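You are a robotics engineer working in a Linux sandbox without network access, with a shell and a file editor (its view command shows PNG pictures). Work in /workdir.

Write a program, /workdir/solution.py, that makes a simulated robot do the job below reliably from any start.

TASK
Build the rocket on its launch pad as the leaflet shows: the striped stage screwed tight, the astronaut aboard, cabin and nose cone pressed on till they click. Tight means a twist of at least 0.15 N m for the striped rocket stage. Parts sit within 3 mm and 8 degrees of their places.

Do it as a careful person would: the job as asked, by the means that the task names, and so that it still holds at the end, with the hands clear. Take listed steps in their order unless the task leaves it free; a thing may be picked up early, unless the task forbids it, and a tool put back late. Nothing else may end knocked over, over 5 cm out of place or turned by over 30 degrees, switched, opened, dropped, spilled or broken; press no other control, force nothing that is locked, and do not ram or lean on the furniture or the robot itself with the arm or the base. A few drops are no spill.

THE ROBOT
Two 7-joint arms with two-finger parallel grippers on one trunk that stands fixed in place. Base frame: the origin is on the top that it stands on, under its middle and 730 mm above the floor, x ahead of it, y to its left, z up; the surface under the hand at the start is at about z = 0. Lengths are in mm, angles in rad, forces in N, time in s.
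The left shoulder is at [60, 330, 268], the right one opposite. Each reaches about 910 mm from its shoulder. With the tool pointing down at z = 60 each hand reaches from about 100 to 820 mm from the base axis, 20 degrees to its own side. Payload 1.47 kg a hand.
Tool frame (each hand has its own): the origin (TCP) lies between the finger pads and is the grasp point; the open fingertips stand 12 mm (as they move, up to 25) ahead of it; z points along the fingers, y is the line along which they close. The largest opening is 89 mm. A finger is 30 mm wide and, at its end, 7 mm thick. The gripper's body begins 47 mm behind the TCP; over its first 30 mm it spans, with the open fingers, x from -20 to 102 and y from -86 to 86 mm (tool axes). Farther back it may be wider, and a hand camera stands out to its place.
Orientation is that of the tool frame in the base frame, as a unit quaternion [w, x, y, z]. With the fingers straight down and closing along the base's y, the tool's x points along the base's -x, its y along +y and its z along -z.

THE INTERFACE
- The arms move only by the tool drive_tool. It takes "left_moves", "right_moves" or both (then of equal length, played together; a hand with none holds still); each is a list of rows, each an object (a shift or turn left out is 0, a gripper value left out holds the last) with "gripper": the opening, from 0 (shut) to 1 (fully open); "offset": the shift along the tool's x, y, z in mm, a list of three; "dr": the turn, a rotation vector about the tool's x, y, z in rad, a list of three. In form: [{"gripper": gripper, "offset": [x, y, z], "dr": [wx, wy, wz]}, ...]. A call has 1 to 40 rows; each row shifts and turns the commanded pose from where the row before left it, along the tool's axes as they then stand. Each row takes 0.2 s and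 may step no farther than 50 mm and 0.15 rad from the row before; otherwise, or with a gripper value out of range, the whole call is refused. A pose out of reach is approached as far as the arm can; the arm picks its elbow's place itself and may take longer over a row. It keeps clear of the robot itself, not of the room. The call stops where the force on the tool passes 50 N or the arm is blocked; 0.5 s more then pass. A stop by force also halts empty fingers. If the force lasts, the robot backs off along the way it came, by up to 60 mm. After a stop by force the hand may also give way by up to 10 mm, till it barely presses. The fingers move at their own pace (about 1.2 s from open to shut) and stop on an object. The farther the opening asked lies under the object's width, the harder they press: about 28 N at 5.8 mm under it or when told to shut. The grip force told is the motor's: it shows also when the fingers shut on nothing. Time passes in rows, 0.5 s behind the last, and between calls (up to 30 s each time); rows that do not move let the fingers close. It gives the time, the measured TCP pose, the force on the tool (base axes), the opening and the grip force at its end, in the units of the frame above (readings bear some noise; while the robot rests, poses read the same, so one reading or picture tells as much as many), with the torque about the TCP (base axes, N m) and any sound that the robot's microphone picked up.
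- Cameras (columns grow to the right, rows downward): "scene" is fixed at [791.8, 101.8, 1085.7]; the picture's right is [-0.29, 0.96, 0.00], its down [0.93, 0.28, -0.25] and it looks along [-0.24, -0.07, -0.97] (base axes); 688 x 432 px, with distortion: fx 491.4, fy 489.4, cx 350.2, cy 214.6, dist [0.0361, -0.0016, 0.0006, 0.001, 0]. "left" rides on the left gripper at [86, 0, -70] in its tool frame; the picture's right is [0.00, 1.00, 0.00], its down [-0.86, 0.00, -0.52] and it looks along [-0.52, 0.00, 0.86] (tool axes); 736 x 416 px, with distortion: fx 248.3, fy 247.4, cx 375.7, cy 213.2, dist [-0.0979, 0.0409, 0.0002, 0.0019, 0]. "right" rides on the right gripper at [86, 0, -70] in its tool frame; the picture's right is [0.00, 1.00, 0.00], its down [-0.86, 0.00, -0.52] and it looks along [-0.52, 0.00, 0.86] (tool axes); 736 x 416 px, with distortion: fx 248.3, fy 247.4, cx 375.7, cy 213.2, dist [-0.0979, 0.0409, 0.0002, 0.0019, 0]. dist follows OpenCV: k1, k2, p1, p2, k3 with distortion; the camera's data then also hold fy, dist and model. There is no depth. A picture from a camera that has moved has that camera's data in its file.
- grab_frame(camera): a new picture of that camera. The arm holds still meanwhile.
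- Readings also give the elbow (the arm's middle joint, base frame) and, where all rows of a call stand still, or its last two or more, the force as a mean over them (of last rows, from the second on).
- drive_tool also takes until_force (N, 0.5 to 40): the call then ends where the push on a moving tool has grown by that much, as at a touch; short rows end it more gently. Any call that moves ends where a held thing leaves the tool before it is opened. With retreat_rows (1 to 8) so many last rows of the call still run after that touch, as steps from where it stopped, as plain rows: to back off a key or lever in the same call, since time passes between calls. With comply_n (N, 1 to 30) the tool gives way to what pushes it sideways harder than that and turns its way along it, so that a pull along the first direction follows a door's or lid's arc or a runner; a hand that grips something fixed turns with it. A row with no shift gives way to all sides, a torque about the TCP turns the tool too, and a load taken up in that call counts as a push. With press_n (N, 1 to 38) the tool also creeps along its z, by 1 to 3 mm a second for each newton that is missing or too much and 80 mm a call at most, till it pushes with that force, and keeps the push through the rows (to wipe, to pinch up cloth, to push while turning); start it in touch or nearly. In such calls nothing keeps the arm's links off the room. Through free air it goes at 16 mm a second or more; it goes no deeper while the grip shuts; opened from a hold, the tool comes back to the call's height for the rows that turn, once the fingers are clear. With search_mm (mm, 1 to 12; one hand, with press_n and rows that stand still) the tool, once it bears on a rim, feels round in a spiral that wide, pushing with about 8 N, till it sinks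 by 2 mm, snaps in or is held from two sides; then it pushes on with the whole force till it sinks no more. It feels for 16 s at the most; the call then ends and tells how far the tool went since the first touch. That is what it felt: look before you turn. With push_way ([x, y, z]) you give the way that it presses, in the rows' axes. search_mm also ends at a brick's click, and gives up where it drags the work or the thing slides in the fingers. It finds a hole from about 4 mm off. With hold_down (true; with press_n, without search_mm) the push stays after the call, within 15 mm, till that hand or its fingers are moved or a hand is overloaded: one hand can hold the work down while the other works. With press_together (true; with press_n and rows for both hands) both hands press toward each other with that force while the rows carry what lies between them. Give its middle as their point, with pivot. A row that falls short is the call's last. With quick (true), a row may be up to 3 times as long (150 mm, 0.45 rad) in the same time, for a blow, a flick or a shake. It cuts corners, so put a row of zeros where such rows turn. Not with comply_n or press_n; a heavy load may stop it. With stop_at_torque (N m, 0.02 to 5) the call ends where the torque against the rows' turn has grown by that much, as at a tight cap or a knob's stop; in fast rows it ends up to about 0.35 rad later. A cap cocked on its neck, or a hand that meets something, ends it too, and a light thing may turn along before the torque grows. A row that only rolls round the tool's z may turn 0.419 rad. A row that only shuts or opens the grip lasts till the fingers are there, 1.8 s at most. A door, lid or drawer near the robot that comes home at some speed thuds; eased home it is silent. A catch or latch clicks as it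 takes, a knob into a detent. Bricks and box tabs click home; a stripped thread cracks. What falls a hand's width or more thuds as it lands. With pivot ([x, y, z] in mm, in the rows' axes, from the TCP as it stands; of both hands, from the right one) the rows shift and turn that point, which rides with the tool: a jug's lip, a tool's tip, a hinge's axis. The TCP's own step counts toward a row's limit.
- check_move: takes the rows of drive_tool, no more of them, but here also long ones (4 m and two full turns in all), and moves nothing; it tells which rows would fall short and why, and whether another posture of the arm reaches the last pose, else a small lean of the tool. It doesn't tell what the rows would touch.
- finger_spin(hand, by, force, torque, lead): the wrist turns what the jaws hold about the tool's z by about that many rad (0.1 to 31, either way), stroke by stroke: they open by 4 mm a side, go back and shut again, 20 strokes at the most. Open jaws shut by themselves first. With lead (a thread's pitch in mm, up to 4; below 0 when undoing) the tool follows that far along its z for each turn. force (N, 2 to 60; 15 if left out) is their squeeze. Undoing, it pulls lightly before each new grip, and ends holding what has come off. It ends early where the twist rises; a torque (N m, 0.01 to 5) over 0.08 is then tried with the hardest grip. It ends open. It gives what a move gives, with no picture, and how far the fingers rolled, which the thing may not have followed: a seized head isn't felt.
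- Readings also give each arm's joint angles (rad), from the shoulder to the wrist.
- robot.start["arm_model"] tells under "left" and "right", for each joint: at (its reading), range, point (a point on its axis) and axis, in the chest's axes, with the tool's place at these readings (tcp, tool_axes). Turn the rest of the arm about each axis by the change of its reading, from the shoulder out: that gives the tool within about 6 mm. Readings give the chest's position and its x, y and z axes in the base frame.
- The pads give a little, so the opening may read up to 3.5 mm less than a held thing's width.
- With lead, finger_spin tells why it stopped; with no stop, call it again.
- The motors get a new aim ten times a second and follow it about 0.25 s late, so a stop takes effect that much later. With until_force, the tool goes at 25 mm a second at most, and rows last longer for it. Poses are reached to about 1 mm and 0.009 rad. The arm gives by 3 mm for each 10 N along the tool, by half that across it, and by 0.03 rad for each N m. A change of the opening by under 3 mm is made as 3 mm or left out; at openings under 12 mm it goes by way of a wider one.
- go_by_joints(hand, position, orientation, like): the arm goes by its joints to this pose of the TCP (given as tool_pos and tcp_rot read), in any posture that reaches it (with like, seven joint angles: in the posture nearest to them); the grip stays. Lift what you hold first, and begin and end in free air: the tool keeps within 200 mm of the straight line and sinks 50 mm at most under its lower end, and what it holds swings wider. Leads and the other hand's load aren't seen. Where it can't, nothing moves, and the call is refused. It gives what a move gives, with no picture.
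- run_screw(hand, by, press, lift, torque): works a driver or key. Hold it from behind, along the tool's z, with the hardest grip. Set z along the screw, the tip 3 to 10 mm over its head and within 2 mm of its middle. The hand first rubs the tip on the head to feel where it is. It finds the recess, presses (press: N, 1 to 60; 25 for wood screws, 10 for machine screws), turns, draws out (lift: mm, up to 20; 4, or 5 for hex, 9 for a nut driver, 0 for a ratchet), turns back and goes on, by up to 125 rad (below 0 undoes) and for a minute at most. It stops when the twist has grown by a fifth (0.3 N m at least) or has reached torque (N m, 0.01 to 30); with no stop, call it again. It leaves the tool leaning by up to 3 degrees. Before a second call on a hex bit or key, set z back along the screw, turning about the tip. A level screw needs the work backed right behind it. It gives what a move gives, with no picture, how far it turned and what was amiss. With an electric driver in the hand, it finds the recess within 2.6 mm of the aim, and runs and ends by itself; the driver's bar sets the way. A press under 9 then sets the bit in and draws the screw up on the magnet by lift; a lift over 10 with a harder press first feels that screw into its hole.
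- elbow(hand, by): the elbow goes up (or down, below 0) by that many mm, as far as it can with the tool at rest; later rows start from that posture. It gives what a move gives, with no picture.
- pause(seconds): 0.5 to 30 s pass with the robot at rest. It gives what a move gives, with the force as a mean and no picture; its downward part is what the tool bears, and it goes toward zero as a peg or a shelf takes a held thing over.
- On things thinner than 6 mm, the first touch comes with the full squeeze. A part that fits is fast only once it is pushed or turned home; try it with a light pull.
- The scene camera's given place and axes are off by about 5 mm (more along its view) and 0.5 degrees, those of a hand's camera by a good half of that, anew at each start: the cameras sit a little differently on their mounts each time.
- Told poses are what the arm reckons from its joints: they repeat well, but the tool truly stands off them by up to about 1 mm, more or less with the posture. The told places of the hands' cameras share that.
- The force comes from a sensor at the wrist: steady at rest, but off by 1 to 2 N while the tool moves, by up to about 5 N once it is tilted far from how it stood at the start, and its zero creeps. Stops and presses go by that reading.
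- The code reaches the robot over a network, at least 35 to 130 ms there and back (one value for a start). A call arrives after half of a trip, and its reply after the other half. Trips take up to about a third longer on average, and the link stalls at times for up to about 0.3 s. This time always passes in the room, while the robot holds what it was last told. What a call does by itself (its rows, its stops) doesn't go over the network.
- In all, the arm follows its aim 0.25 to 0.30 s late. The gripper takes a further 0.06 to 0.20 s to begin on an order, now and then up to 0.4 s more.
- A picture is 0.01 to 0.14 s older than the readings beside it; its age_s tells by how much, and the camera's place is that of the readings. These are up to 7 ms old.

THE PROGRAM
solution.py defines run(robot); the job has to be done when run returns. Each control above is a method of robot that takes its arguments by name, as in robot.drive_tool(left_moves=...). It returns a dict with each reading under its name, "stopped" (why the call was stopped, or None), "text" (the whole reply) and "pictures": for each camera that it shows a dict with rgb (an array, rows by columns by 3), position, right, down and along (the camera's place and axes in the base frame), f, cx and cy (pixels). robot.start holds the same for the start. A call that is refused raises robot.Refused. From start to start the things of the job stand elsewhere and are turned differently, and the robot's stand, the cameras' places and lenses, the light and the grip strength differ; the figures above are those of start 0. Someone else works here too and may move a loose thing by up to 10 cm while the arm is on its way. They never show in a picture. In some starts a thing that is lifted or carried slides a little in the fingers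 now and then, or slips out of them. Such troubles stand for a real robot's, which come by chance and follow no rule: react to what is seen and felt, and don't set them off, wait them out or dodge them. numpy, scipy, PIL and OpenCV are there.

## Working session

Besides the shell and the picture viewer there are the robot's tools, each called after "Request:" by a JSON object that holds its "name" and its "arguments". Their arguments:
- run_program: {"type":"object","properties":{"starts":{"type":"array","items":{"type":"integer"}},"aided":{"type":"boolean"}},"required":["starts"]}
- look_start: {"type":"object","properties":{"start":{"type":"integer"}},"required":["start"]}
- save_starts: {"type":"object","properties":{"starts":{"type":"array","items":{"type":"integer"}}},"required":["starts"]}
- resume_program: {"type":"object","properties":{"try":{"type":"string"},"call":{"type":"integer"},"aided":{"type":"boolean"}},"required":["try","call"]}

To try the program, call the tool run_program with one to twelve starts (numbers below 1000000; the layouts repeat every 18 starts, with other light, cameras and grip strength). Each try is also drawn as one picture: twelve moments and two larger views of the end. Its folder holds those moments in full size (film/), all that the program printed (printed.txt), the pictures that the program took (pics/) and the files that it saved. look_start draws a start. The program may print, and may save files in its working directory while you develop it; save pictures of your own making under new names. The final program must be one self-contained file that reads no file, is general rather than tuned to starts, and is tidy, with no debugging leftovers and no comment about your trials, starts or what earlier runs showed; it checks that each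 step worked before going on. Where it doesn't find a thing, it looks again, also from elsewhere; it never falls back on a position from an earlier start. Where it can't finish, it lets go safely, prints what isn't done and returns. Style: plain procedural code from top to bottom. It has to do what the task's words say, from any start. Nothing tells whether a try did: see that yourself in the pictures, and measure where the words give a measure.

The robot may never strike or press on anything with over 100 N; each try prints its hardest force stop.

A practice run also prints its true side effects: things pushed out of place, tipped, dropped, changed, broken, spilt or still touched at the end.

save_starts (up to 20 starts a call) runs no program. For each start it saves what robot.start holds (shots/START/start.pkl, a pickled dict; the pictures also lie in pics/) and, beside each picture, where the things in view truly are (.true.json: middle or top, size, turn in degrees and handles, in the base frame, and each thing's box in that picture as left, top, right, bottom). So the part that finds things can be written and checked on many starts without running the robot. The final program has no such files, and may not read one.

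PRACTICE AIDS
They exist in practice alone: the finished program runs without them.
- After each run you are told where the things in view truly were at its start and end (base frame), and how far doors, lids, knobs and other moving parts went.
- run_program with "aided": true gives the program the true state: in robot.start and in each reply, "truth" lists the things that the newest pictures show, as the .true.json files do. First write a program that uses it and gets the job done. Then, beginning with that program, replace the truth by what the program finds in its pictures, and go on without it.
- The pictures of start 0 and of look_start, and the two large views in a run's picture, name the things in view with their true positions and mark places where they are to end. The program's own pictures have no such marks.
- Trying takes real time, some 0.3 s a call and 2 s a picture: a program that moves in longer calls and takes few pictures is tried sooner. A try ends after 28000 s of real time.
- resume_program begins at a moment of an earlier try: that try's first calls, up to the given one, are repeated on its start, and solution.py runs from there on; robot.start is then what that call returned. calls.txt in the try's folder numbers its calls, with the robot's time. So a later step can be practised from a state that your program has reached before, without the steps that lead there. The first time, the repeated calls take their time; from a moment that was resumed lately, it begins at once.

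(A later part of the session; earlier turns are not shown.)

```bash
cd /workdir; grep -v 'lead plug' runs/020_start22/log.txt | cut -c1-170 | sed -n 14,330p
```

```text
== 0 make_room pad time 92.9 call 46 real 113 shots 19
== 1 put_on nozzle time 94.0 call 47 real 114 shots 19
   search nozzle 2 130 0.62 at [ 387.7 -249.6   20.1] tilt 27 | truth off [-0.3  0.4  0.1] tilt 27 dyaw 0.0
   seat check [  23.3  -216.15   -2.83] deg [-25.54  -9.07  -4.91]
   mounting cost right 4.763721544241076
   last look, share 0.62 [-0.18  0.06 -0.06] deg [ 0.43  0.1  -2.89]
   gripped nozzle 42.2 26.7
   truth in hand nozzle [-0.6  0.3  0.6] dtilt 0.6
   in hand, share 0.60 slid 3.6 [-0.64  0.07 -1.34] deg [ 0.29 -0.33 -0.03]
   truth in hand nozzle [-1.2  0.2 -0. ] dtilt 0.0
   in hand, share 0.72 slid 3.3 [-0.69  0.11 -1.1 ] deg [ 0.36 -0.21  0.  ]
   pad moved [-0.07 -0.13  0.02] deg [-0.   -0.   -0.07]
   guide pad [-0. -0.  0.] deg [-0.   -0.   -0.01]
   left 25.9 [-0.01  0.09] [ 0.2   0.4   0.1  -0.08  0.03  0.01]
   seated share 0.46
   seat check [-0.55 -0.18 -1.1 ] deg [ 0.09  0.27 -0.35]
== 2 put_on tail time 131.3 call 72 real 157 shots 25
   search stage 2 130 none
   search tail 2 130 0.49 at [ 540.8 -354.5   34.5] tilt 0 | truth off [-0.2  0.5  0.5] tilt 0 dyaw 0.2
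   seat check [-327.8   -74.78  -24.01] deg [  0.04   0.02 -30.9 ]
   mounting cost right 0.05014997822848048
   last look, share 0.59 [-0.14  0.01  0.04] deg [-0.   -0.    0.24]
   gripped tail 47.5 26.5
   truth in hand tail [ 0.6  0.6 -0. ] dtilt -0.2
   in hand, share 0.25 slid 2.4 [-0.65 -0.03 -0.44] deg [-0.02  0.28 -0.27]
   truth in hand tail [0.8 0.6 1.1] dtilt 0.0
   in hand, share 0.07 slid 0.4 [ 0.15 -0.04 -0.28] deg [0.02 0.22 0.03]
   pad moved [-0.46  0.27 -0.18] deg [-0.   -0.   -1.95]
   guide pad [ 0.01 -0.07 -0.01] deg [ 0.    0.   -0.02]
   left 0.3 [-0.27 -0.48] [-0.1  -0.3   0.7   0.01  0.    0.  ]
   seated share 0.4
   seat check [-0.    0.06 -0.6 ] deg [-0.23 -0.02 -0.75]
== 3 put_on fin 1 time 176.1 call 100 real 210 shots 31
   search fin 1 2 130 0.45 at [586.9 174.7  43.4] tilt 2 | truth off [-0.1  0.7  0.4] tilt 2 dyaw 0.2
   seat check [176.11 169.48  -5.37] deg [-0.97  1.54 86.15]
   mounting cost left 2.9011645044841794
   last look, share 0.42 [ 0.27 -0.11 -0.33] deg [-0.31 -0.34  0.  ]
   gripped fin 1 4.2 26.0
   truth in hand fin 1 [ 0.9 -0.5  0.1] dtilt 0.5
   in hand, share 0.48 slid 9.3 [ 1.74 -0.01 -4.86] deg [-0.01 -4.34 -0.03]
TRUTH slid fin 1 [ 1.  -0.1  5.4] dtilt 4.0
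   in hand, share 0.49 slid 1.0 [ 0.16  0.   -0.47] deg [-0.01 -0.52 -0.02]
   pad moved [0.12 0.35 0.55] deg [-0.05  0.04 -0.89]
   guide tail [ 0.13 -0.06  0.01] deg [-0.    0.01  0.06]
   left 28.5 [0.47 0.28] [-0.1  -0.1   0.3   0.    0.    0.01]
   left 28.4 [0.47 0.28] [-0.2  -0.3   0.7   0.03  0.02  0.  ]
   left 28.3 [ 0.17 -0.02] [ 0.    0.    0.4  -0.01  0.02  0.  ]
   left 28.4 [-0.13  0.18] [ 0.   -0.1   0.4   0.02  0.02  0.  ]
   left 28.8 [0.07 0.38] [ 0.    0.   -0.1   0.02  0.02 -0.01]
   left 29.2 [-0.03  0.08] [ 0.    0.1  -0.2   0.02  0.01  0.  ]
   left 28.7 [-0.33 -0.12] [ 0.    0.   -0.7   0.03  0.01  0.  ]
   left 29.1 [0.17 0.08] [-0.1  0.2 -0.3  0.   0.   0. ]
   left 29.5 [0.27 0.08] [-0.1   0.3   0.2   0.01  0.03 -0.02]
   left 30.1 [0.27 0.08] [-0.2   0.2   0.3   0.01  0.01  0.  ]
   left 29.0 [-0.23 -0.12] [ 0.    0.   -0.4   0.02  0.02  0.  ]
   left 29.9 [ 0.17 -0.02] [-0.1   0.2  -0.1   0.01  0.02 -0.01]
   left 29.7 [ 0.27 -0.22] [-0.1   0.1   0.    0.02  0.01  0.  ]
   left 28.8 [-0.03 -0.12] [ 0.    0.   -0.3   0.02  0.02  0.  ]
TRUTH slid fin 1 [0.9 0.3 5.6] dtilt 4.0
   in hand, share 0.55 slid 6.8 [-1.08  0.01  3.3 ] deg [ 0.    3.42 -0.01]
   pad moved [-0.35 -0.07  0.25] deg [-0.    0.04  0.05]
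   guide tail [-0.03 -0.06  0.01] deg [-0.    0.01  0.03]
   left 0.4 [ 0.34 -0.26] [-0.2   0.5   0.6  -0.05 -0.02  0.  ]
   seated share 0.33
   seat check [-0.22 -0.22 -0.76] deg [-0.13  0.06  0.04]
== 4 put_on fin 2 time 260.4 call 162 real 322 shots 38
   search fin 2 2 130 0.44 at [536.7 172.   43.3] tilt 2 | truth off [-0.3  1.   0.3] tilt 2 dyaw 0.3
   seat check [124.13 174.56  -5.85] deg [-1.11  1.35 86.97]
   mounting cost left 2.952284577471983
   last look, share 0.44 [ 0.51  0.1  -0.57] deg [-0.26 -0.64 -0.2 ]
   gripped fin 2 4.2 26.0
   truth in hand fin 2 [ 1.9  0.2 -0.5] dtilt 0.2
   in hand, share 0.46 slid 11.9 [ 2.23  0.   -6.16] deg [ 0.13 -5.54 -0.04]
TRUTH slid fin 2 [1.9 0.5 5.5] dtilt 6.0
   in hand, share 0.49 slid 0.1 [ 0.01  0.   -0.01] deg [-0.09 -0.03 -0.03]
   pad moved [-0.06  0.11 -0.18] deg [ 0.03 -0.04  0.01]
   guide tail [-0.04  0.03  0.  ] deg [-0.01  0.   -0.01]
   left 42.3 [ 0.17 -0.41] [ 0.1  -0.2   0.9   0.01 -0.02 -0.01]
   left 42.1 [ 0.27 -0.51] [ 0.1  -0.2   0.    0.02 -0.04  0.  ]
   left 42.1 [0.47 0.39] [-0.1   0.    0.3   0.04 -0.05  0.01]
   left 42.2 [0.17 0.09] [-0.6   0.1   0.5   0.02 -0.05  0.01]
   left 41.9 [-0.53  0.09] [-0.3   0.    0.1   0.03 -0.03  0.01]
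   left 42.1 [ 0.17 -0.71] [-0.5   0.1   1.1   0.05 -0.07  0.02]
   left 42.9 [0.17 0.99] [-0.3   0.    0.6  -0.01 -0.03  0.  ]
   left 42.8 [-1.23 -0.01] [ 0.   -0.2  -0.1   0.03 -0.01  0.01]
   left 43.0 [-0.13 -1.01] [-0.1   0.    0.4   0.01 -0.04  0.  ]
   left 43.0 [-0.53  0.39] [-0.3  -0.4   0.5   0.03 -0.03  0.  ]
   left 42.2 [0.87 0.09] [-0.4   0.    0.4   0.04 -0.03  0.02]
   left 43.0 [-0.93 -1.11] [-0.1   0.    0.1   0.03 -0.02  0.01]
   left 41.7 [-0.63 -0.71] [-0.9   0.    0.3   0.03 -0.04  0.01]
   left 42.1 [ 1.87 -0.71] [-0.2   0.    0.6   0.02 -0.05  0.  ]
TRUTH slid fin 2 [1.7 0.5 5.5] dtilt 7.0
   in hand, share 0.48 slid 1.2 [-0.08  0.01 -0.26] deg [-0.04  0.25 -0.02]
   pad moved [-0.15  0.05  0.09] deg [-0.01 -0.03 -1.82]
   guide tail [0.04 0.03 0.01] deg [-0.01 -0.    0.13]
   left 41.9 [ 0.3  -0.21] [-0.5   0.1   0.6   0.01 -0.06  0.  ]
   left 41.7 [ 0.1  -0.41] [-0.5   0.    0.6   0.03 -0.03  0.01]
   left 43.6 [0.1  0.09] [-0.2  -0.5  -0.2   0.   -0.02 -0.01]
   left 41.5 [-0.6   0.29] [-0.2  -0.6   0.7   0.01 -0.02  0.  ]
   left 42.6 [0.6  0.09] [-0.3  -0.5   0.7   0.   -0.02  0.  ]
   left 44.3 [-0.3  -0.21] [-0.8  0.1  0.3  0.   0.   0. ]
   left 43.4 [-0.9   0.19] [-0.9   0.1   0.4   0.   -0.01  0.01]
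   left 44.5 [-0.2   0.39] [-0.9   0.    0.3   0.03 -0.03  0.01]
   left 44.6 [0.   0.89] [-0.7  -0.1   0.3   0.03 -0.02  0.  ]
   left 41.8 [ 0.9  -1.21] [-0.1  -0.3   0.8   0.02 -0.05  0.  ]
   left 41.6 [-0.2  -1.01] [-0.1  -0.1   0.7   0.02 -0.04  0.  ]
   left 42.6 [1.4  0.29] [-0.1  -0.3   0.5   0.   -0.03  0.  ]
   left 40.3 [-1.3  -1.31] [-0.8  -0.1   0.5   0.   -0.04 -0.01]
   left 34.5 [-1.5  -1.01] [-1.3   0.3   0.3   0.04 -0.03  0.04]
TRUTH slid fin 2 [ 0.7 -0.2  4.8] dtilt 7.0
   in hand, share 0.49 slid 2.1 [-0.24  0.03 -0.15] deg [ 0.    0.76 -0.03]
   pad moved [ 0.31  0.05 -0.25] deg [-0.02  0.    2.1 ]
   guide tail [ 0.07 -0.05  0.  ] deg [-0.01  0.    0.34]
   left 41.6 [-0.27 -0.31] [-0.1  -0.1   0.7   0.   -0.04  0.  ]
   left 41.6 [-0.37 -0.51] [-0.1  -0.2   0.2   0.01  0.    0.  ]
   left 41.7 [ 0.43 -0.41] [-0.3   0.    0.7   0.   -0.02  0.  ]
   left 41.5 [-0.07  0.59] [-0.1   0.    0.8  -0.01  0.01  0.  ]
   left 41.6 [ 1.43 -0.11] [ 0.    0.1   0.5  -0.02 -0.01  0.01]
   left 41.7 [-0.47 -0.51] [-0.2   0.1   0.8  -0.01  0.    0.  ]
   left 41.4 [-0.37  0.29] [-0.3   0.3   0.6  -0.01 -0.01  0.  ]
   left 41.6 [0.93 0.49] [-0.3   0.2   0.6  -0.01 -0.02  0.  ]
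   left 42.9 [-1.77 -0.31] [ 0.1   0.    0.   -0.02  0.01  0.  ]
   left 44.4 [-0.17 -2.41] [-0.9   0.    0.5  -0.03  0.04  0.  ]
   left 41.4 [-0.87  0.39] [-0.2   0.2   0.8  -0.01  0.    0.01]
   left 42.2 [ 0.93 -1.51] [0.1  0.   0.   0.   0.02 0.  ]
   left 42.5 [0.93 0.99] [-0.2   0.1   0.9  -0.03 -0.01  0.  ]
   left 41.4 [-0.17  0.49] [-0.3   0.    0.9  -0.02  0.    0.  ]
put_on fin 2: the fin 2 does not go in
   search fin 2 2 130 0.47 at [432.5 283.2  32.3] tilt 32 | truth off [0.5 0.2 1.3] tilt 33 dyaw -0.7
   seat check [ 38.55 318.66 -24.48] deg [ 48.23  -2.04 166.29]
   mounting cost left 2.851607638728627
   last look, share 0.52 [ 0.11 -0.65 -0.19] deg [-0.21 -0.26  0.92]
   gripped fin 2 4.2 25.6
   truth in hand fin 2 [ 0.1 -0.4  0.5] dtilt -0.6
   in hand, share 0.54 slid 4.1 [ 0.53 -0.04 -2.37] deg [-0.03 -1.35 -0.01]
TRUTH slid fin 2 [ 0.3 -0.4  3.8] dtilt 2.0
   in hand, share 0.54 slid 0.4 [-0.05  0.01  0.22] deg [-0.03  0.15 -0.01]
   pad moved [-0.05 -0.31  0.33] deg [ 0.04 -0.05 -0.18]
   guide tail [-0.04  0.06  0.01] deg [-0.01 -0.    0.18]
   left 1.9 [0.55 0.52] [ 0.9   0.1   1.2   0.01 -0.03  0.  ]
   seated share 0.29
   seat check [-0.7  -0.16  2.2 ] deg [ 0.11  0.06 -0.22]
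== 5 put_on fin 3 time 463.0 call 310 real 632 shots 51
   search fin 3 2 130 0.44 at [486.7 169.3  43.4] tilt 1 | truth off [-0.3  1.3  0.4] tilt 2 dyaw 0.1
   seat check [ 74.4  177.09  -5.78] deg [-0.86  1.44 86.71]
   mounting cost left 3.338293229071012
   last look, share 0.46 [ 0.23 -0.02 -0.17] deg [-0.11 -0.26 -0.03]
   gripped fin 3 4.2 25.9
   truth in hand fin 3 [1.6 0.2 0.4] dtilt 0.8
   in hand, share 0.47 slid 11.5 [ 2.39  0.01 -5.43] deg [ 0.13 -5.94 -0.04]
TRUTH slid fin 3 [ 1.6 -0.   5.6] dtilt 6.0
   in hand, share 0.49 slid 0.2 [ 0.02  0.   -0.13] deg [-0.07 -0.07 -0.03]
   pad moved [0.42 0.16 0.12] deg [-0.02  0.06 -0.53]
   guide tail [ 0.   -0.11 -0.  ] deg [ 0.01 -0.    0.61]
   left 42.2 [-0.02 -0.12] [ 0.1   0.4   0.3   0.    0.02 -0.01]
   left 42.2 [ 0.38 -0.32] [ 0.2   0.2   0.8  -0.03  0.01  0.  ]
   left 41.7 [-0.32 -0.12] [-0.1   0.6   0.7   0.    0.02 -0.01]
   left 41.9 [0.08 0.58] [ 0.1   0.    0.6   0.04  0.04 -0.01]
   left 41.9 [0.38 0.68] [ 0.1   0.4   0.7  -0.01  0.04  0.  ]
   left 42.1 [-1.12  0.58] [0.2  0.2  0.6  0.   0.05 0.  ]
   left 41.7 [-0.22 -0.52] [ 0.1   0.2   0.5   0.01  0.04 -0.01]
   left 41.7 [0.38 0.28] [ 0.1   0.3   0.6  -0.01  0.03 -0.01]
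   left 42.8 [-0.62  0.28] [0.2  0.3  0.5  0.   0.05 0.  ]
   left 41.7 [ 0.88 -0.22] [ 0.    0.3   0.7   0.    0.04 -0.01]
   left 41.7 [ 0.08 -0.72] [0.2  0.3  0.7  0.   0.05 0.  ]
   left 42.0 [-1.32 -0.52] [ 0.2   0.1   0.5   0.02  0.05 -0.01]
   left 42.8 [-1.12  0.78] [-0.2   0.    0.3  -0.01  0.    0.01]
   left 44.3 [0.38 1.48] [ 2.2   0.4   0.8   0.   -0.03  0.  ]
TRUTH slid fin 3 [1.7 1.  6.3] dtilt 7.0
   in hand, share 0.49 slid 0.9 [-0.05  0.02 -0.28] deg [-0.04  0.13 -0.03]
   pad moved [-0.22 -0.37 -0.08] deg [0.04 0.02 2.33]
   guide tail [-0.05  0.02 -0.  ] deg [ 0.01 -0.    0.32]
   left 43.3 [1.82 0.54] [ 0.4   0.1  -0.4   0.01 -0.03 -0.01]
   left 43.4 [1.62 0.54] [ 0.4   0.3  -0.1   0.04 -0.01 -0.02]
   left 44.0 [1.42 0.94] [ 0.3   0.1  -0.7   0.04 -0.03 -0.01]
   left 44.5 [0.52 0.84] [ 0.1   0.4  -0.8   0.03 -0.01 -0.01]
   left 44.0 [1.12 0.84] [-1.    0.5  -1.    0.02  0.02 -0.01]
   left 44.0 [1.12 0.64] [ 0.2   0.2  -0.8   0.03  0.   -0.01]
   left 44.0 [1.32 0.34] [ 0.3   0.1  -0.7   0.02  0.01  0.  ]
   left 44.3 [0.92 0.14] [-1.    0.3  -1.1   0.04  0.02 -0.02]
   left 44.6 [0.72 0.24] [ 0.2   0.   -0.7   0.04 -0.01 -0.01]
   left 44.3 [1.02 0.04] [ 0.1   0.4  -0.7   0.01 -0.02 -0.02]
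   left 44.6 [0.82 0.64] [ 0.1   0.3  -0.9   0.    0.   -0.01]
   left 44.9 [0.52 0.44] [ 0.2   0.6  -0.8   0.    0.01 -0.02]
   left 44.6 [0.72 0.34] [ 0.1   0.3  -0.8   0.   -0.01 -0.01]
   left 45.5 [-0.08  0.04] [-1.    0.1  -1.2   0.04 -0.02 -0.01]
TRUTH slid fin 3 [1.9 0.5 5.9] dtilt 6.0
   in hand, share 0.48 slid 0.6 [-0.01  0.01 -0.3 ] deg [ 0.01 -0.   -0.02]
   pad moved [-0.    0.21 -0.09] deg [ 0.01 -0.02 -1.65]
   guide tail [-0.02  0.08  0.  ] deg [ 0.01 -0.01  0.38]
   left 42.6 [ 0.52 -0.05] [-1.   -1.   -1.5   0.03  0.04  0.01]
   left 41.8 [ 0.42 -0.35] [-1.4  -0.6  -0.6   0.01  0.04 -0.01]
   left 41.6 [-0.08  0.05] [-1.4  -0.6  -0.8   0.01  0.03  0.  ]
   left 41.6 [0.32 0.65] [-1.1  -0.7  -0.8   0.    0.07  0.01]
   left 41.6 [-0.48 -0.45] [-1.3  -0.8  -0.8   0.03  0.03  0.  ]
   left 41.6 [-0.58  0.55] [-1.   -0.8  -0.9   0.    0.02  0.01]
   left 41.5 [1.42 0.25] [-1.1  -0.8  -0.7   0.02  0.06 -0.01]
   left 41.2 [ 0.32 -1.05] [-1.4  -0.5  -0.6   0.    0.04 -0.01]
   left 42.0 [-1.28  0.05] [-1.2  -0.5  -0.6   0.02  0.05  0.  ]
   left 42.6 [-0.78  1.15] [-1.2  -2.2  -0.5   0.02  0.04  0.03]
   left 41.6 [-0.68 -1.35] [-1.5  -0.6  -0.6   0.03  0.04  0.  ]
   left 41.5 [ 0.82 -0.95] [-1.4  -0.9  -0.8   0.02  0.03  0.  ]
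   left 42.4 [0.12 1.15] [-1.3  -1.8  -0.8   0.02  0.04  0.02]
   left 43.1 [1.92 1.95] [ 0.9  -0.8  -0.4   0.02 -0.06  0.01]
put_on fin 3: the fin 3 does not go in
   search fin 3 2 130 0.45 at [432.3 283.8  32.3] tilt 32 | truth off [0.3 0.8 1.3] tilt 33 dyaw -0.5
   seat check [ 38.29 319.48 -24.75] deg [ 48.03  -2.24 166.47]
   mounting cost left 3.254697225275225
   last look, share 0.53 [ 0.06 -0.47 -0.23] deg [-0.1  -0.18  0.73]
   gripped fin 3 4.2 25.5
   truth in hand fin 3 [-0.1  0.4  0.4] dtilt -0.3
   in hand, share 0.56 slid 4.0 [ 0.47 -0.07 -2.36] deg [-0.16 -1.19  0.  ]
TRUTH slid fin 3 [ 0.2 -0.4  2.6] dtilt 1.0
   in hand, share 0.56 slid 0.2 [ 0.05  0.03 -0.09] deg [ 0.06 -0.14 -0.  ]
   pad moved [ 0.09 -0.07 -0.06] deg [0.01 0.04 2.57]
   guide tail [-0.03 -0.01 -0.01] deg [ 0.01 -0.    0.41]
   left 41.4 [0.51 0.18] [ 0.1   0.3   0.7  -0.02  0.05  0.  ]
   left 41.4 [ 0.21 -0.42] [ 0.1   0.4   0.8  -0.03  0.04  0.  ]
   left 41.6 [0.21 0.28] [ 0.1   0.2   0.6  -0.01  0.05  0.  ]
   left 41.5 [-0.19  0.08] [ 0.2   0.2   0.7  -0.02  0.05  0.  ]
   left 41.7 [-0.39 -0.32] [-0.1   0.2   0.5  -0.01  0.02  0.  ]
   left 41.6 [-0.39  0.88] [0.   0.1  0.6  0.01 0.04 0.  ]
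   left 41.5 [ 1.01 -0.52] [ 0.    0.2   0.8  -0.02  0.03  0.  ]
   left 41.5 [0.81 0.38] [0.   0.1  0.7  0.   0.04 0.  ]
   left 41.7 [-0.89  0.18] [ 1.1   0.1   0.7  -0.01 -0.02  0.01]
   left 41.4 [-0.19 -0.72] [-0.1   0.    0.7   0.01  0.02  0.01]
   left 41.3 [0.61 1.18] [-0.1   0.    0.6   0.04  0.03  0.  ]
   left 41.8 [-0.59 -0.82] [ 2.    0.    0.5   0.01 -0.04  0.01]
   left 41.4 [ 0.01 -1.12] [ 0.    0.1   0.6  -0.01  0.03  0.  ]
   left 41.5 [0.01 0.78] [0.   0.   0.7  0.01 0.03 0.  ]
TRUTH slid fin 3 [0.9 0.2 3.4] dtilt 1.0
   in hand, share 0.56 slid 0.5 [ 0.08  0.01 -0.26] deg [ 0.03 -0.23 -0.  ]
   pad moved [-0.43  0.09 -0.06] deg [ 0.04  0.   -2.72]
   guide tail [-0.03  0.06  0.  ] deg [ 0.01 -0.    0.38]
   left 41.4 [0.05 0.07] [-0.1  -0.1   0.9   0.    0.01  0.01]
   left 41.3 [ 0.55 -0.03] [0.   0.1  0.7  0.01 0.03 0.  ]
   left 41.6 [ 0.05 -0.03] [-0.3   0.1   0.6  -0.01 -0.01  0.  ]
   left 41.6 [-0.15  0.07] [ 0.   -0.1   0.4   0.01  0.03  0.01]
   left 1.4 [-0.85 -0.63] [ 2.    0.9   3.5   0.04 -0.02 -0.01]
   seated share 0.32
   seat check [-0.06 -0.64 -0.97] deg [-0.39 -0.09  0.56]
== 6 put_on fin 4 time 723.8 call 499 real 1069 shots 65
   search fin 4 2 130 0.42 at [436.5 166.5  43.5] tilt 2 | truth off [-0.5  0.5  0.5] tilt 2 dyaw 0.2
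   seat check [-193.5    38.17   -5.84] deg [ -2.54   0.28 176.78]
   mounting cost left 3.723057399083075
   last look, share 0.46 [ 0.2  -0.07 -0.04] deg [-0.11 -0.21 -0.16]
   gripped fin 4 4.2 25.9
   truth in hand fin 4 [0.8 0.5 1.1] dtilt 0.5
   in hand, share 0.49 slid 7.2 [ 1.46 -0.01 -3.55] deg [ 0.06 -3.64 -0.02]
TRUTH slid fin 4 [ 1.3 -0.1  4.4] dtilt 4.0
   in hand, share 0.55 slid 5.8 [-0.99 -0.01  2.89] deg [-0.06  2.94 -0.01]
   pad moved [-0.51 -0.31  0.03] deg [ 0.04 -0.05  0.08]
   guide tail [-0.04  0.07  0.01] deg [-0.   -0.01  0.28]
   left 0.4 [-0.   -0.54] [-0.8  -2.2   3.6   0.01 -0.02  0.03]
   seated share 0.29
   seat check [ 1.1  -0.17 -1.24] deg [0.2  0.2  0.34]
== 7 put_on ring time 765.6 call 526 real 1123 shots 71
   search cabin 2 130 0.16 at [634.3 -99.5  25.7] tilt 4 | truth off [  93.3 -104.5    5.7] tilt 0 dyaw -0.0
   search ring 2 130 0.65 at [ 634.1 -100.8    6.1] tilt 2 | truth off [0.1 1.2 1.1] tilt 0 dyaw 0.0
   seat check [206.93 -84.39 -79.88] deg [-0.1   0.06 -5.75]
   mounting cost right 3.020437136160207
   last look, share 0.64 [-0.19 -0.03 -0.1 ] deg [ 0.   -0.01 -1.15]
   gripped ring 52.1 26.9
   truth in hand ring [-0.1 -0.   0.6] dtilt 0.0
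   in hand, share 0.64 slid 2.2 [-1.19 -0.01  0.12] deg [ 0.01 -0.34 -0.  ]
   truth in hand ring [ 0.8 -0.2  0.2] dtilt 0.0
   in hand, share 0.64 slid 0.4 [-0.26 -0.03  0.22] deg [-0.02 -0.31 -0.01]
   pad moved [ 0.04  0.28 -0.33] deg [-0.05 -0.04  0.07]
   guide pad [ 0.12 -0.2  -0.01] deg [-0. -0.  0.]
   left 0.2 [ 0.21 -0.19] [ 0.   -0.2   0.6   0.01  0.    0.01]
   seated share 0.61
   seat check [ 0.52  0.13 -0.6 ] deg [-0.    0.05 -0.17]
== 8 put_on stage time 811.1 call 554 real 1174 shots 77
   search stage 2 130 0.56 at [ 534.9 -196.3   29.2] tilt 0 | truth off [-0.1  0.7  0.2] tilt 0 dyaw 0.0
   seat check [  97.62 -168.67  -89.58] deg [-0.02  0.12  9.29]
   mounting cost right 0.002059706134661532
   last look, share 0.52 [ 0.08 -0.13 -0.07] deg [ 0.    0.   -1.63]
   gripped stage 47.5 27.3
   truth in hand stage [-0.8  0.2  0.4] dtilt -0.1
   in hand, share 0.08 slid 2.2 [-0.97 -0.04 -0.1 ] deg [-0.09 -0.02 -0.01]
   truth in hand stage [ 0.2 -0.3  1.8] dtilt 0.0
   in hand, share 0.05 slid 0.3 [-0.16 -0.02  0.09] deg [-0.11  0.16  0.01]
   pad moved [ 0.31 -0.03 -0.24] deg [-0.03  0.01  0.05]
   guide pad [ 0.03 -0.13 -0.01] deg [-0.  0. -0.]
   left 13.9 [0.31 0.11] [-0.2  -0.6   0.5  -0.03  0.    0.  ]
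   left 6.0 [-0.29 -0.49] [-1.1  -1.5   0.4  -0.02  0.02 -0.02]
   seated share 0.4
   seat check [ 0.18 -0.27  5.11] deg [-0.02 -0.25 -0.36]
== 9 screw_tight stage time 846.7 call 581 real 1219 shots 83
   stage from tool [-0.55 -0.52 46.82] deg [ -29.45 -177.57    0.  ]
   roll -1.3 False [ 1.4  -0.1  12.6  -0.18  0.31  0.01] [419.4 -40.2 138.2]
   roll -0.02 False [-1.2  -0.3  13.2  -0.15  0.02  0.01] [418.9 -40.3 137.7]
   roll 1.28 False [-0.5   0.5  10.9  -0.21  0.02  0.01] [418.8 -39.7 137.5]
   roll 2.57 False [ 1.    1.   13.3  -0.01  0.04  0.02] [419.1 -39.8 137.2]
   stage from tool [-0.79  0.43 43.95] deg [ -30.77 -177.34    0.01]
   roll -1.3 False [ 1.8   1.3  11.6  -0.22  0.13  0.02] [419.2 -40.3 138.9]
   roll -0.0 False [-1.3  -0.2  13.9   0.02  0.06  0.01] [418.7 -40.3 138.6]
   roll 1.29 False [ 0.4   1.7  11.9  -0.46  0.15  0.02] [418.7 -39.8 138.3]
   roll 2.57 False [ 1.8   0.3  13.    0.02  0.31  0.01] [419.2 -39.7 138.1]
   stage from tool [-0.4   0.95 43.66] deg [ -29.83 -177.47   -0.01]
   roll -1.29 False [-0.4  -0.9  13.5  -0.17  0.33  0.02] [419.1 -40.2 139.4]
   roll -0.01 False [-1.2  -0.9  13.2   0.02  0.    0.02] [419.  -40.1 139.1]
   roll 1.3 False [ 2.7   2.5  10.8  -0.31  0.11  0.02] [418.9 -39.8 138.7]
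   roll 2.58 False [ 1.1   0.6  13.2  -0.01  0.01  0.02] [418.9 -39.9 138.8]
   stage from tool [-0.89  0.66 43.69] deg [ -29.26 -177.55   -0.03]
   roll -1.29 False [ 1.1  -0.4  12.3  -0.23  0.08  0.02] [419.1 -39.9 139.8]
   roll -0.01 False [ 0.9   0.6  13.1   0.06  0.07 -0.01] [419.1 -40.1 139.5]
   roll 1.3 False [ 1.8   0.3  11.8  -0.25  0.17  0.01] [419.1 -40.  139.2]
   roll 2.57 False [-0.7   0.4  14.1   0.02  0.28 -0.01] [419.2 -40.3 138.9]
   stage from tool [ 0.16  0.12 44.61] deg [ -27.93 -177.78   -0.03]
   roll -1.3 False [ 2.    0.8  12.1  -0.19  0.34 -0.03] [418.9 -39.9 138.4]
   roll -0.01 False [-0.6   0.2  12.7  -0.24 -0.06  0.  ] [419.1 -40.  138.1]
   roll 1.29 False [-0.1   0.5  12.7  -0.15  0.25  0.02] [419.2 -40.2 137.8]
   roll 1.85 True [-0.4   0.1   0.8  -0.06 -0.09 -0.08] [419.  -40.5 137.7]
   tighten 1.87 [-0.3  -1.9  20.6  -0.12  0.14  0.2 ] [418.9 -40.6 137.5]
   tighten 1.89 [-0.2  -1.9  20.4  -0.13  0.12  0.19] [418.9 -40.6 137.5]
   tighten 1.92 [-0.4  -2.2  20.8   0.    0.22  0.31] [418.9 -40.6 137.5]
```

```bash
cd /workdir; grep -v 'lead plug' runs/020_start22/log.txt | cut -c1-170 | sed -n 331,420p;
```

```text
   tighten 1.94 [-0.2  -2.3  20.6  -0.05  0.17  0.35] [418.9 -40.6 137.5]
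   tighten 1.96 [-2.5  -3.1  21.4   0.05  0.17  0.37] [418.9 -40.6 137.5]
   stage height -1.5156680269091112
== 10 put_on cabin time 1000.3 call 673 real 1576 shots 90
   search cabin 2 130 0.32 at [540.6   5.8  20.5] tilt 1 | truth off [-0.4  0.8  0.5] tilt 0 dyaw 0.0
   seat check [ 123.29   28.79 -118.99] deg [ 0.04  0.03 -7.73]
   mounting cost left 1.8231033545726225
   last look, share 0.28 [-0.13 -0.05 -0.1 ] deg [-0.   -0.01 -6.53]
   gripped cabin 47.1 26.8
   truth in hand cabin [-0.1  0.1  0.8] dtilt -0.1
   in hand, share 0.22 slid 2.5 [-0.59 -0.16 -0.35] deg [-0.22  0.61  0.03]
   truth in hand cabin [0.5 0.3 1.3] dtilt 0.0
   in hand, share 0.20 slid 1.5 [-0.3  -0.15 -0.14] deg [-0.17  0.59  0.02]
put_on cabin: the launch pad could not be measured
   search cabin 2 130 0.39 at [595.7 292.2  32.4] tilt 0 | truth off [-0.3  1.2  0.4] tilt 0 dyaw 0.0
   seat check [151.79 294.71 -92.25] deg [-0.   -0.01 -4.52]
   mounting cost left inf
   mounting cost right inf
   turning cost left 0.9997859996939172
   last look, share 0.36 [-0.02 -0.03  0.22] deg [ 0.01 -0.01 -3.83]
   gripped cabin 47.5 27.0
   truth in hand cabin [ 0.9  0.2 -0.1] dtilt -0.2
   in hand, share 0.22 slid 2.1 [-0.3  -0.06 -0.41] deg [ 0.01  0.46 -0.08]
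   search cabin 2 130 0.39 at [594.4 292.6  32.2] tilt 0 | truth off [-0.6  0.6  0.2] tilt 0 dyaw 0.0
   seat check [150.45 295.21 -92.31] deg [-0.   -0.01 -9.31]
   mounting cost left inf
   mounting cost right inf
   turning cost left 1.0108948419820738
   last look, share 0.00 [0.01 0.01 0.01] deg [ 0.   -0.   -2.26]
put_on cabin: the cabin is no longer where it was
   search cabin 2 130 0.32 at [527.  299.8  30.4] tilt 2 | truth off [-1.   0.8 -1.6] tilt 0 dyaw -0.0
   search cabin 2 130 0.41 at [528.2 299.6  32.5] tilt 1 | truth off [0.2 0.6 0.5] tilt 0 dyaw 0.0
   seat check [ 87.04 310.19 -90.81] deg [-0.   -0.01  8.79]
   mounting cost left inf
   mounting cost right inf
   turning cost left 0.9724920735906978
   last look, share 0.34 [-0.02  0.    0.23] deg [-0.   -0.01 -1.62]
   gripped cabin 47.9 27.0
   truth in hand cabin [ 0.3 -0.2 -0.2] dtilt -0.3
   in hand, share 0.21 slid 2.4 [-0.35 -0.1  -0.4 ] deg [ 0.05  0.58 -0.26]
   search cabin 2 130 0.39 at [593.6 292.4  32.4] tilt 0 | truth off [-0.4  0.4  0.4] tilt 0 dyaw -0.0
   seat check [149.76 295.18 -92.13] deg [-0.   -0.01  4.34]
   mounting cost left inf
   mounting cost right inf
   turning cost left 0.9812717442480089
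   last look, share 0.35 [-0.04  0.01  0.23] deg [ -0.    -0.   -13.49]
   gripped cabin 47.5 27.0
   truth in hand cabin [ 0.6  0.3 -0.8] dtilt -0.2
   in hand, share 0.18 slid 3.8 [ 0.14 -0.07 -1.41] deg [-0.08  0.54  0.4 ]
   search cabin 2 130 0.40 at [594.3 292.6  32.4] tilt 0 | truth off [-0.7  0.6  0.4] tilt 0 dyaw -0.0
   seat check [251.94 215.2  -92.15] deg [ -0.    -0.01 -11.06]
   mounting cost left inf
   mounting cost right inf
   turning cost left 0.9707423576561167
   last look, share 0.35 [-0.01  0.01  0.19] deg [ -0.    -0.01 -20.51]
   gripped cabin 47.9 27.4
   truth in hand cabin [ 0.8  0.6 -0.1] dtilt -0.3
   in hand, share 0.19 slid 2.8 [ 0.07  0.03 -0.92] deg [ 0.07  0.55 -0.35]
   search cabin 2 130 0.39 at [594.6 292.2  32.7] tilt 0 | truth off [-0.4  0.2  0.7] tilt 0 dyaw -0.0
   seat check [252.03 214.71 -91.93] deg [-0.   -0.01 -4.13]
   mounting cost left inf
   mounting cost right inf
   turning cost left 0.936955078314098
   last look, share 0.36 [ 0.03  0.04 -0.  ] deg [ -0.    -0.01 -14.32]
   gripped cabin 47.9 27.7
   truth in hand cabin [-0.1 -0.   0.3] dtilt -0.1
   in hand, share 0.18 slid 2.6 [-0.41 -0.06 -0.41] deg [-0.17  0.42  0.88]
put_on cabin: the cabin did not come to stand
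   search cabin 2 130 0.40 at [594.  292.6  32.7] tilt 0 | truth off [0.  0.6 0.7] tilt 0 dyaw 0.0
   seat check [251.7  215.42 -91.88] deg [-0.01 -0.01  8.08]
   mounting cost left inf
   mounting cost right inf
   turning cost left 0.9314558860756391
   last look, share 0.34 [-0.06 -0.01 -0.02] deg [ -0.01  -0.   -23.73]
   gripped cabin 47.9 27.1
   truth in hand cabin [ 0.8  0.1 -0.2] dtilt -0.2
   in hand, share 0.16 slid 2.7 [-0.48 -0.02 -0.46] deg [-0.05  0.49  0.29]
   search cabin 2 130 0.39 at [593.9 292.   32.6] tilt 0 | truth off [-0.1  1.   0.6] tilt 0 dyaw 0.0
   seat check [314.47 102.3  -92.  ] deg [-0.01 -0.01 -3.53]
   mounting cost left inf
   mounting cost right inf
   turning cost left 0.9490277062589337
   last look, share 0.36 [-0.   -0.03 -0.05] deg [ -0.01  -0.   -16.54]
   gripped cabin 47.1 26.9
   truth in hand cabin [ 0.7 -0.6  0.5] dtilt -0.3
   in hand, share 0.18 slid 2.0 [-0.28  0.   -0.34] deg [ 0.02  0.54 -0.12]
   search cabin 2 130 0.40 at [594.  292.1  32.6] tilt 0 | truth off [0.  1.1 0.6] tilt 0 dyaw -0.0
   seat check [314.64 102.31 -92.  ] deg [-0.01 -0.    9.93]
   mounting cost left inf
   mounting cost right inf
```

```bash
cd /workdir; grep -v 'lead plug' runs/020_start23/log.txt | grep -v 'truth in hand\|   roll\|guide\|mounting\|gripped' | cut -c1-150 | head -210
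```

```text
   search leaflet 7 680 0.19 at [184.2 -32.8 130. ] tilt 0
   search fin board 7 680 0.36 at [476.3 297.3  17.6] tilt 0 | truth off [0.3 0.3 0.6] tilt 0 dyaw -0.2
   search hull board 7 680 0.36 at [ 504.4 -330.5    5.9] tilt 0 | truth off [ 0.4  2.5 -0.1] tilt 0 dyaw -0.0
   search pad 7 680 0.34 at [470.4 -36.7  52.6] tilt 0 | truth off [0.4 0.3 0.6] tilt 0 dyaw 6.0
   search nozzle 9 680 0.66 at [ 604.  -231.5   25.1] tilt 0 | truth off [0.  0.5 1.1] tilt 0 dyaw 0.0
   search stage 9 680 0.43 at [ 460.9 -486.8   35. ] tilt 17 | truth off [-3.1 -5.8  1. ] tilt 15 dyaw 0.0
   search tail 9 680 0.43 at [ 364.2 -390.3   35.2] tilt 6 | truth off [-0.8 -2.3  1.2] tilt 0 dyaw 1.7
   search cabin 9 680 0.16 at [391.2 142.4  22.8] tilt 93 | truth off [-0.8 -0.6  2.8] tilt 0 dyaw 0.0
   search ring 9 680 0.67 at [ 495.3 -382.3   18.1] tilt 1 | truth off [0.3 0.7 1.1] tilt 0 dyaw -0.0
   search nose 9 680 0.57 at [494.8  76.2  20.2] tilt 114 | truth off [-0.2 -0.8  0.2] tilt 115 dyaw 0.0
   search astronaut 9 680 0.42 at [658.  213.3  25.9] tilt 0 | truth off [0.  0.3 2.9] tilt 0 dyaw 0.0
   search pad 10 140 0.51 at [469.6 -36.9  53. ] tilt 0 | truth off [-0.4  0.1  1. ] tilt 0 dyaw 2.5
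   pad at [469.8 -37.   52.3] tilt 0 | truth off [-0.2  0.   0.3] tilt 0 dyaw 0.3 {'left': [1.3, 2.2, 3.1, -0.9, 1.8, -3.7], 'right': [-2.9, 3.1, 3.7,
== 0 make_room pad time 88.8 call 46 real 109 shots 19
== 1 put_on nozzle time 89.9 call 47 real 110 shots 19
   search nozzle 2 130 0.72 at [ 604.  -231.8   24.4] tilt 0 | truth off [0.  0.2 0.4] tilt 0 dyaw 0.0
   seat check [ -25.89 -235.02    0.36] deg [-0.02 -0.05 -5.12]
   last look, share 0.67 [0.02 0.09 0.06] deg [-0.  -0.  -7.9]
   in hand, share 0.71 slid 3.2 [-0.49  0.05 -1.18] deg [ 0.23  0.32 -0.03]
   in hand, share 0.74 slid 1.7 [ 0.27  0.03 -1.11] deg [ 0.24  0.26 -0.03]
   pad moved [-0.05 -0.23  0.35] deg [0.   0.   0.63]
   left 70.5 [-0.09 -0.2 ] [ 0.   -0.2  -0.2   0.    0.03  0.01]
   left 25.2 [ 0.01 -0.3 ] [-0.9  -0.4   0.1   0.01 -0.04  0.  ]
   seated share 0.51
   seat check [-0.05 -0.17 -0.98] deg [-0.2  -0.19 -0.1 ]
== 2 put_on tail time 134.5 call 74 real 169 shots 25
   search stage 2 130 none
   search tail 2 130 0.63 at [ 364.9 -388.4   34.3] tilt 0 | truth off [-0.1 -0.4  0.3] tilt 0 dyaw 0.3
   seat check [-213.66 -297.78  -24.37] deg [-0.01 -0.06  5.28]
   last look, share 0.55 [-0.04  0.06  0.25] deg [-0.01  0.   -0.02]
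   in hand, share 0.31 slid 3.4 [-1.4   0.04 -0.06] deg [0.23 0.26 0.13]
   in hand, share 0.23 slid 0.5 [-0.18  0.03  0.02] deg [ 0.05  0.12 -0.09]
   pad moved [-0.31 -0.08  0.01] deg [0.   0.01 0.28]
   left 0.5 [ 0.08 -0.26] [-0.2  -0.6   0.8   0.07  0.    0.01]
   seated share 0.41
   seat check [-0.08  0.08 -0.5 ] deg [ 0.12 -0.17  0.76]
== 3 put_on fin 1 time 178.5 call 102 real 220 shots 31
   search fin 1 2 130 0.48 at [543.4 238.4  43.4] tilt 2 | truth off [0.4 0.4 0.4] tilt 2 dyaw 0.1
   seat check [ 202.33 -150.54   -4.97] deg [  0.37   1.7  -16.45]
   last look, share 0.49 [0.05 0.07 0.15] deg [ 0.13 -0.02 -0.11]
   in hand, share 0.54 slid 5.3 [ 1.03 -0.02 -2.78] deg [ 0.04 -2.57 -0.04]
TRUTH slid fin 1 [0.4 0.5 3.5] dtilt 2.0
   in hand, share 0.60 slid 2.9 [-0.51 -0.    1.45] deg [-0.04  1.49 -0.03]
   pad moved [0.55 0.85 0.43] deg [-0.05  0.06  0.84]
   left 7.6 [-0.21 -0.32] [ 0.7  -1.7  -1.3   0.09  0.03 -0.01]
   left 2.0 [ 0.59 -0.42] [ 0.2  -0.9   1.    0.06  0.03 -0.04]
   seated share 0.37
   seat check [ 0.39 -0.19  1.23] deg [ 0.07 -0.36 -0.02]
== 4 put_on fin 2 time 219.9 call 131 real 271 shots 37
   search fin 2 2 130 0.48 at [493.4 237.3  43.1] tilt 1 | truth off [0.4 1.3 0.1] tilt 2 dyaw 0.1
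   seat check [ 90.28 229.62  -5.72] deg [-0.98  1.11 73.07]
   last look, share 0.51 [-0.16  0.05  0.24] deg [0.18 0.18 0.03]
   in hand, share 0.56 slid 3.5 [ 0.46 -0.05 -2.12] deg [-0.02 -1.11 -0.03]
   in hand, share 0.61 slid 2.8 [ 0.3  -0.01 -1.68] deg [-0.05 -0.73 -0.03]
   pad moved [-0.36  0.17  0.11] deg [ 0.01 -0.03 -0.12]
   left 38.2 [ 0.64 -0.41] [0.2  0.   0.3  0.   0.05 0.01]
   left -0.5 [-0.06 -0.21] [ 0.3  -0.1   0.2   0.    0.06  0.  ]
   seated share 0.32
   seat check [ 0.29  0.26 -0.67] deg [-0.05 -0.09  0.12]
== 5 put_on fin 3 time 259.3 call 159 real 318 shots 43
   search fin 3 2 130 0.51 at [443.4 235.   43.2] tilt 2 | truth off [0.4 0.  0.2] tilt 2 dyaw 0.2
   seat check [ 40.69 244.14  -5.79] deg [-1.08  1.4  73.63]
   last look, share 0.46 [0.03 0.17 0.01] deg [ 0.13 -0.01 -0.11]
   in hand, share 0.56 slid 3.1 [ 0.35 -0.04 -1.91] deg [ 0.06 -0.84 -0.04]
   in hand, share 0.60 slid 2.6 [ 0.19 -0.01 -1.54] deg [-0.02 -0.44 -0.03]
   pad moved [ 0.24  0.41 -0.11] deg [0.06 0.05 0.25]
   left -1.1 [0.37 0.54] [-0.2   0.2   1.4  -0.03  0.07 -0.01]
   seated share 0.34
   seat check [-0.45  0.4  -1.9 ] deg [ 0.01  0.13 -0.25]
== 6 put_on fin 4 time 295.5 call 186 real 360 shots 49
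   search fin 4 2 130 0.48 at [393.5 233.5  43.6] tilt 2 | truth off [0.5 0.5 0.6] tilt 2 dyaw 0.1
   seat check [-271.74    7.09   -5.65] deg [ -2.06   0.53 162.98]
   last look, share 0.48 [ 0.61  0.1  -0.73] deg [-0.39 -0.88 -0.35]
   in hand, share 0.55 slid 5.7 [ 0.81 -0.04 -3.31] deg [ 0.01 -2.01 -0.05]
TRUTH slid fin 4 [ 0.6 -0.5  3.6] dtilt 3.0
   in hand, share 0.60 slid 4.8 [-0.79  0.01  2.45] deg [-0.01  2.37 -0.03]
   pad moved [-0.88 -0.01  0.08] deg [ 0.01 -0.01  0.08]
   left -0.4 [ 0.27 -0.51] [ 0.   -0.1   2.1   0.01 -0.01  0.01]
   seated share 0.37
   seat check [ 0.69  0.3  -1.64] deg [0.18 0.05 0.67]
== 7 put_on ring time 337.6 call 213 real 417 shots 55
   search cabin 2 130 none
   search ring 2 130 0.71 at [ 494.8 -382.5   17.4] tilt 0 | truth off [-0.2  0.5  0.4] tilt 0 dyaw -0.0
   seat check [ -88.16 -335.57  -68.83] deg [-0.03 -0.18 11.24]
   last look, share 0.67 [ 0.03  0.01 -0.02] deg [ 0.    0.   -2.09]
   in hand, share 0.64 slid 2.8 [-0.64 -0.01 -1.08] deg [-0.05  0.01 -0.  ]
   in hand, share 0.67 slid 1.9 [-0.24  0.   -0.88] deg [-0.02 -0.17 -0.  ]
   pad moved [-0.68 -0.02 -0.8 ] deg [-0.01 -0.    0.2 ]
   left 3.9 [-0.13 -0.12] [-0.2  -0.3  -0.3  -0.01  0.    0.  ]
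   left -0.1 [-0.03 -0.62] [-3.6  -2.2   3.6  -0.01  0.04 -0.01]
   seated share 0.64
   seat check [-0.02  0.07 -0.52] deg [ 0.15  0.31 -0.25]
== 8 put_on stage time 382.4 call 243 real 471 shots 61
   search stage 2 130 0.63 at [ 464.2 -481.3   34. ] tilt 15 | truth off [ 0.2 -0.3 -0. ] tilt 15 dyaw -0.0
   seat check [  21.98 -436.44  -83.92] deg [15.22  1.03 -2.73]
   last look, share 0.22 [ 0.02 -0.08  0.09] deg [-0.15  0.05  2.53]
   in hand, share 0.04 slid 2.0 [-0.08 -0.06 -0.62] deg [-0.06  0.46  0.01]
TRUTH moved toy rocket leaflet [199. -32. 133.] [200. -25. 133.] at 406.3 step stage
   in hand, share 0.06 slid 1.0 [ 0.23 -0.05 -0.51] deg [-0.09  0.31  0.01]
   pad moved [-0.09  0.28 -0.25] deg [-0.03  0.02 -0.09]
   left 13.6 [-0.2  -0.27] [-0.4  -0.1   0.8  -0.05  0.03  0.01]
   left 12.7 [-0.2  -0.47] [-0.2   0.1  -0.1  -0.02 -0.01  0.01]
   left 12.9 [-0.6   0.23] [-0.5   0.2  -0.2  -0.05 -0.06  0.01]
   left 13.9 [0.4  0.33] [-0.5  -0.2   0.5  -0.04 -0.02  0.  ]
   left 13.9 [ 0.5  -0.17] [-0.5  -0.3   1.   -0.04  0.01  0.  ]
   left 14.2 [-0.2   0.93] [-0.3   0.    0.3  -0.04 -0.01  0.  ]
   left 5.7 [-0.7  -0.47] [-1.2  -1.    0.8   0.06 -0.07  0.01]
   seated share 0.54
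   seat check [-0.18  0.17  5.85] deg [-0.35 -0.09 -0.02]
== 9 screw_tight stage time 430.1 call 280 real 534 shots 67
   stage from tool [-0.72  0.17 45.93] deg [-137.34 -116.27    0.02]
   stage from tool [-1.38 -0.58 43.5 ] deg [-140.81 -112.      0.04]
   stage from tool [-1.35 -0.96 43.94] deg [-140.38 -112.47    0.06]
   stage from tool [-2.42 -1.41 42.59] deg [-140.63 -112.06    0.16]
   stage from tool [-1.13 -0.53 44.64] deg [-140.73 -111.98    0.13]
   tighten 1.79 [-1.1  -0.8  20.3  -0.26  0.27  0.11] [469.  -35.7 141.3]
   tighten 1.81 [-1.2  -0.6  20.3  -0.28  0.25  0.12] [469.  -35.7 141.3]
   tighten 1.83 [-1.5  -0.4  20.5  -0.31  0.24  0.15] [469.  -35.7 141.3]
   tighten 1.86 [-1.3  -0.5  20.4  -0.27  0.25  0.14] [469.1 -35.7 141.3]
   tighten 1.88 [-1.1  -0.7  20.4  -0.25  0.28  0.18] [469.1 -35.7 141.3]
   tighten 1.9 [-1.2  -0.6  20.1  -0.27  0.27  0.19] [469.1 -35.7 141.3]
   tighten 1.92 [-1.4  -0.6  20.2  -0.29  0.24  0.22] [469.3 -35.7 141.2]
   tighten 1.95 [-1.   -1.1  20.3  -0.04  0.39  0.17] [469.3 -35.7 141.2]
   tighten 1.97 [-0.9  -1.2  19.9  -0.05  0.4   0.31] [469.3 -35.7 141.2]
   tighten 2.0 [-0.7  -2.5  20.4   0.01  0.4   0.31] [469.3 -35.7 141.2]
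   stage height -0.28422275570937927
== 10 put_on cabin time 590.8 call 383 real 933 shots 74
   search cabin 2 130 0.14 at [395.1 143.4  23.7] tilt 86 | truth off [3.1 0.4 3.7] tilt 0 dyaw -0.0
   search cabin 3 260 0.08 at [392.7 141.7  19.5] tilt 90 | truth off [ 0.7 -1.3 -0.5] tilt 0 dyaw -0.0
   search cabin 7 680 0.08 at [392.2 143.5  21.8] tilt 96 | truth off [0.2 0.5 1.8] tilt 0 dyaw -0.0
   search cabin 9 680 0.08 at [390.3 140.6  22.1] tilt 89 | truth off [-1.7 -2.4  2.1] tilt 0 dyaw 0.0
put_on cabin: the cabin is not to be found
   search cabin 7 680 0.08 at [388.  139.7  31.3] tilt 31 | truth off [-4.  -3.3 11.3] tilt 0 dyaw 0.0
   search cabin 9 680 0.09 at [393.  142.3  20.6] tilt 88 | truth off [ 1.  -0.7  0.6] tilt 0 dyaw -0.0
put_on cabin: the cabin is not to be found
   search cabin 7 680 0.08 at [388.5 139.5  32.5] tilt 32 | truth off [-3.5 -3.5 12.5] tilt 0 dyaw -0.0
   search cabin 9 680 0.08 at [391.3 141.1  24.6] tilt 92 | truth off [-0.7 -1.9  4.6] tilt 0 dyaw 0.0
put_on cabin: the cabin is not to be found
   search cabin 7 680 0.08 at [388.4 139.4  32.2] tilt 32 | truth off [-3.6 -3.6 12.2] tilt 0 dyaw -0.0
   search cabin 9 680 0.08 at [393.  141.2  21.1] tilt 87 | truth off [ 1.  -1.8  1.1] tilt 0 dyaw 0.0
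put_on cabin: the cabin is not to be found
   search cabin 7 680 0.08 at [388.1 140.   32. ] tilt 32 | truth off [-3.9 -3.  12. ] tilt 0 dyaw -0.0
   search cabin 9 680 0.08 at [392.8 141.6  21.4] tilt 88 | truth off [ 0.8 -1.4  1.4] tilt 0 dyaw -0.0
put_on cabin: the cabin is not to be found
Not done: put_on cabin, press_home cabin, put_on astronaut, put_on nose, press_home nose
real 1238 cpu 95 pictures 159 sim 891.1
```

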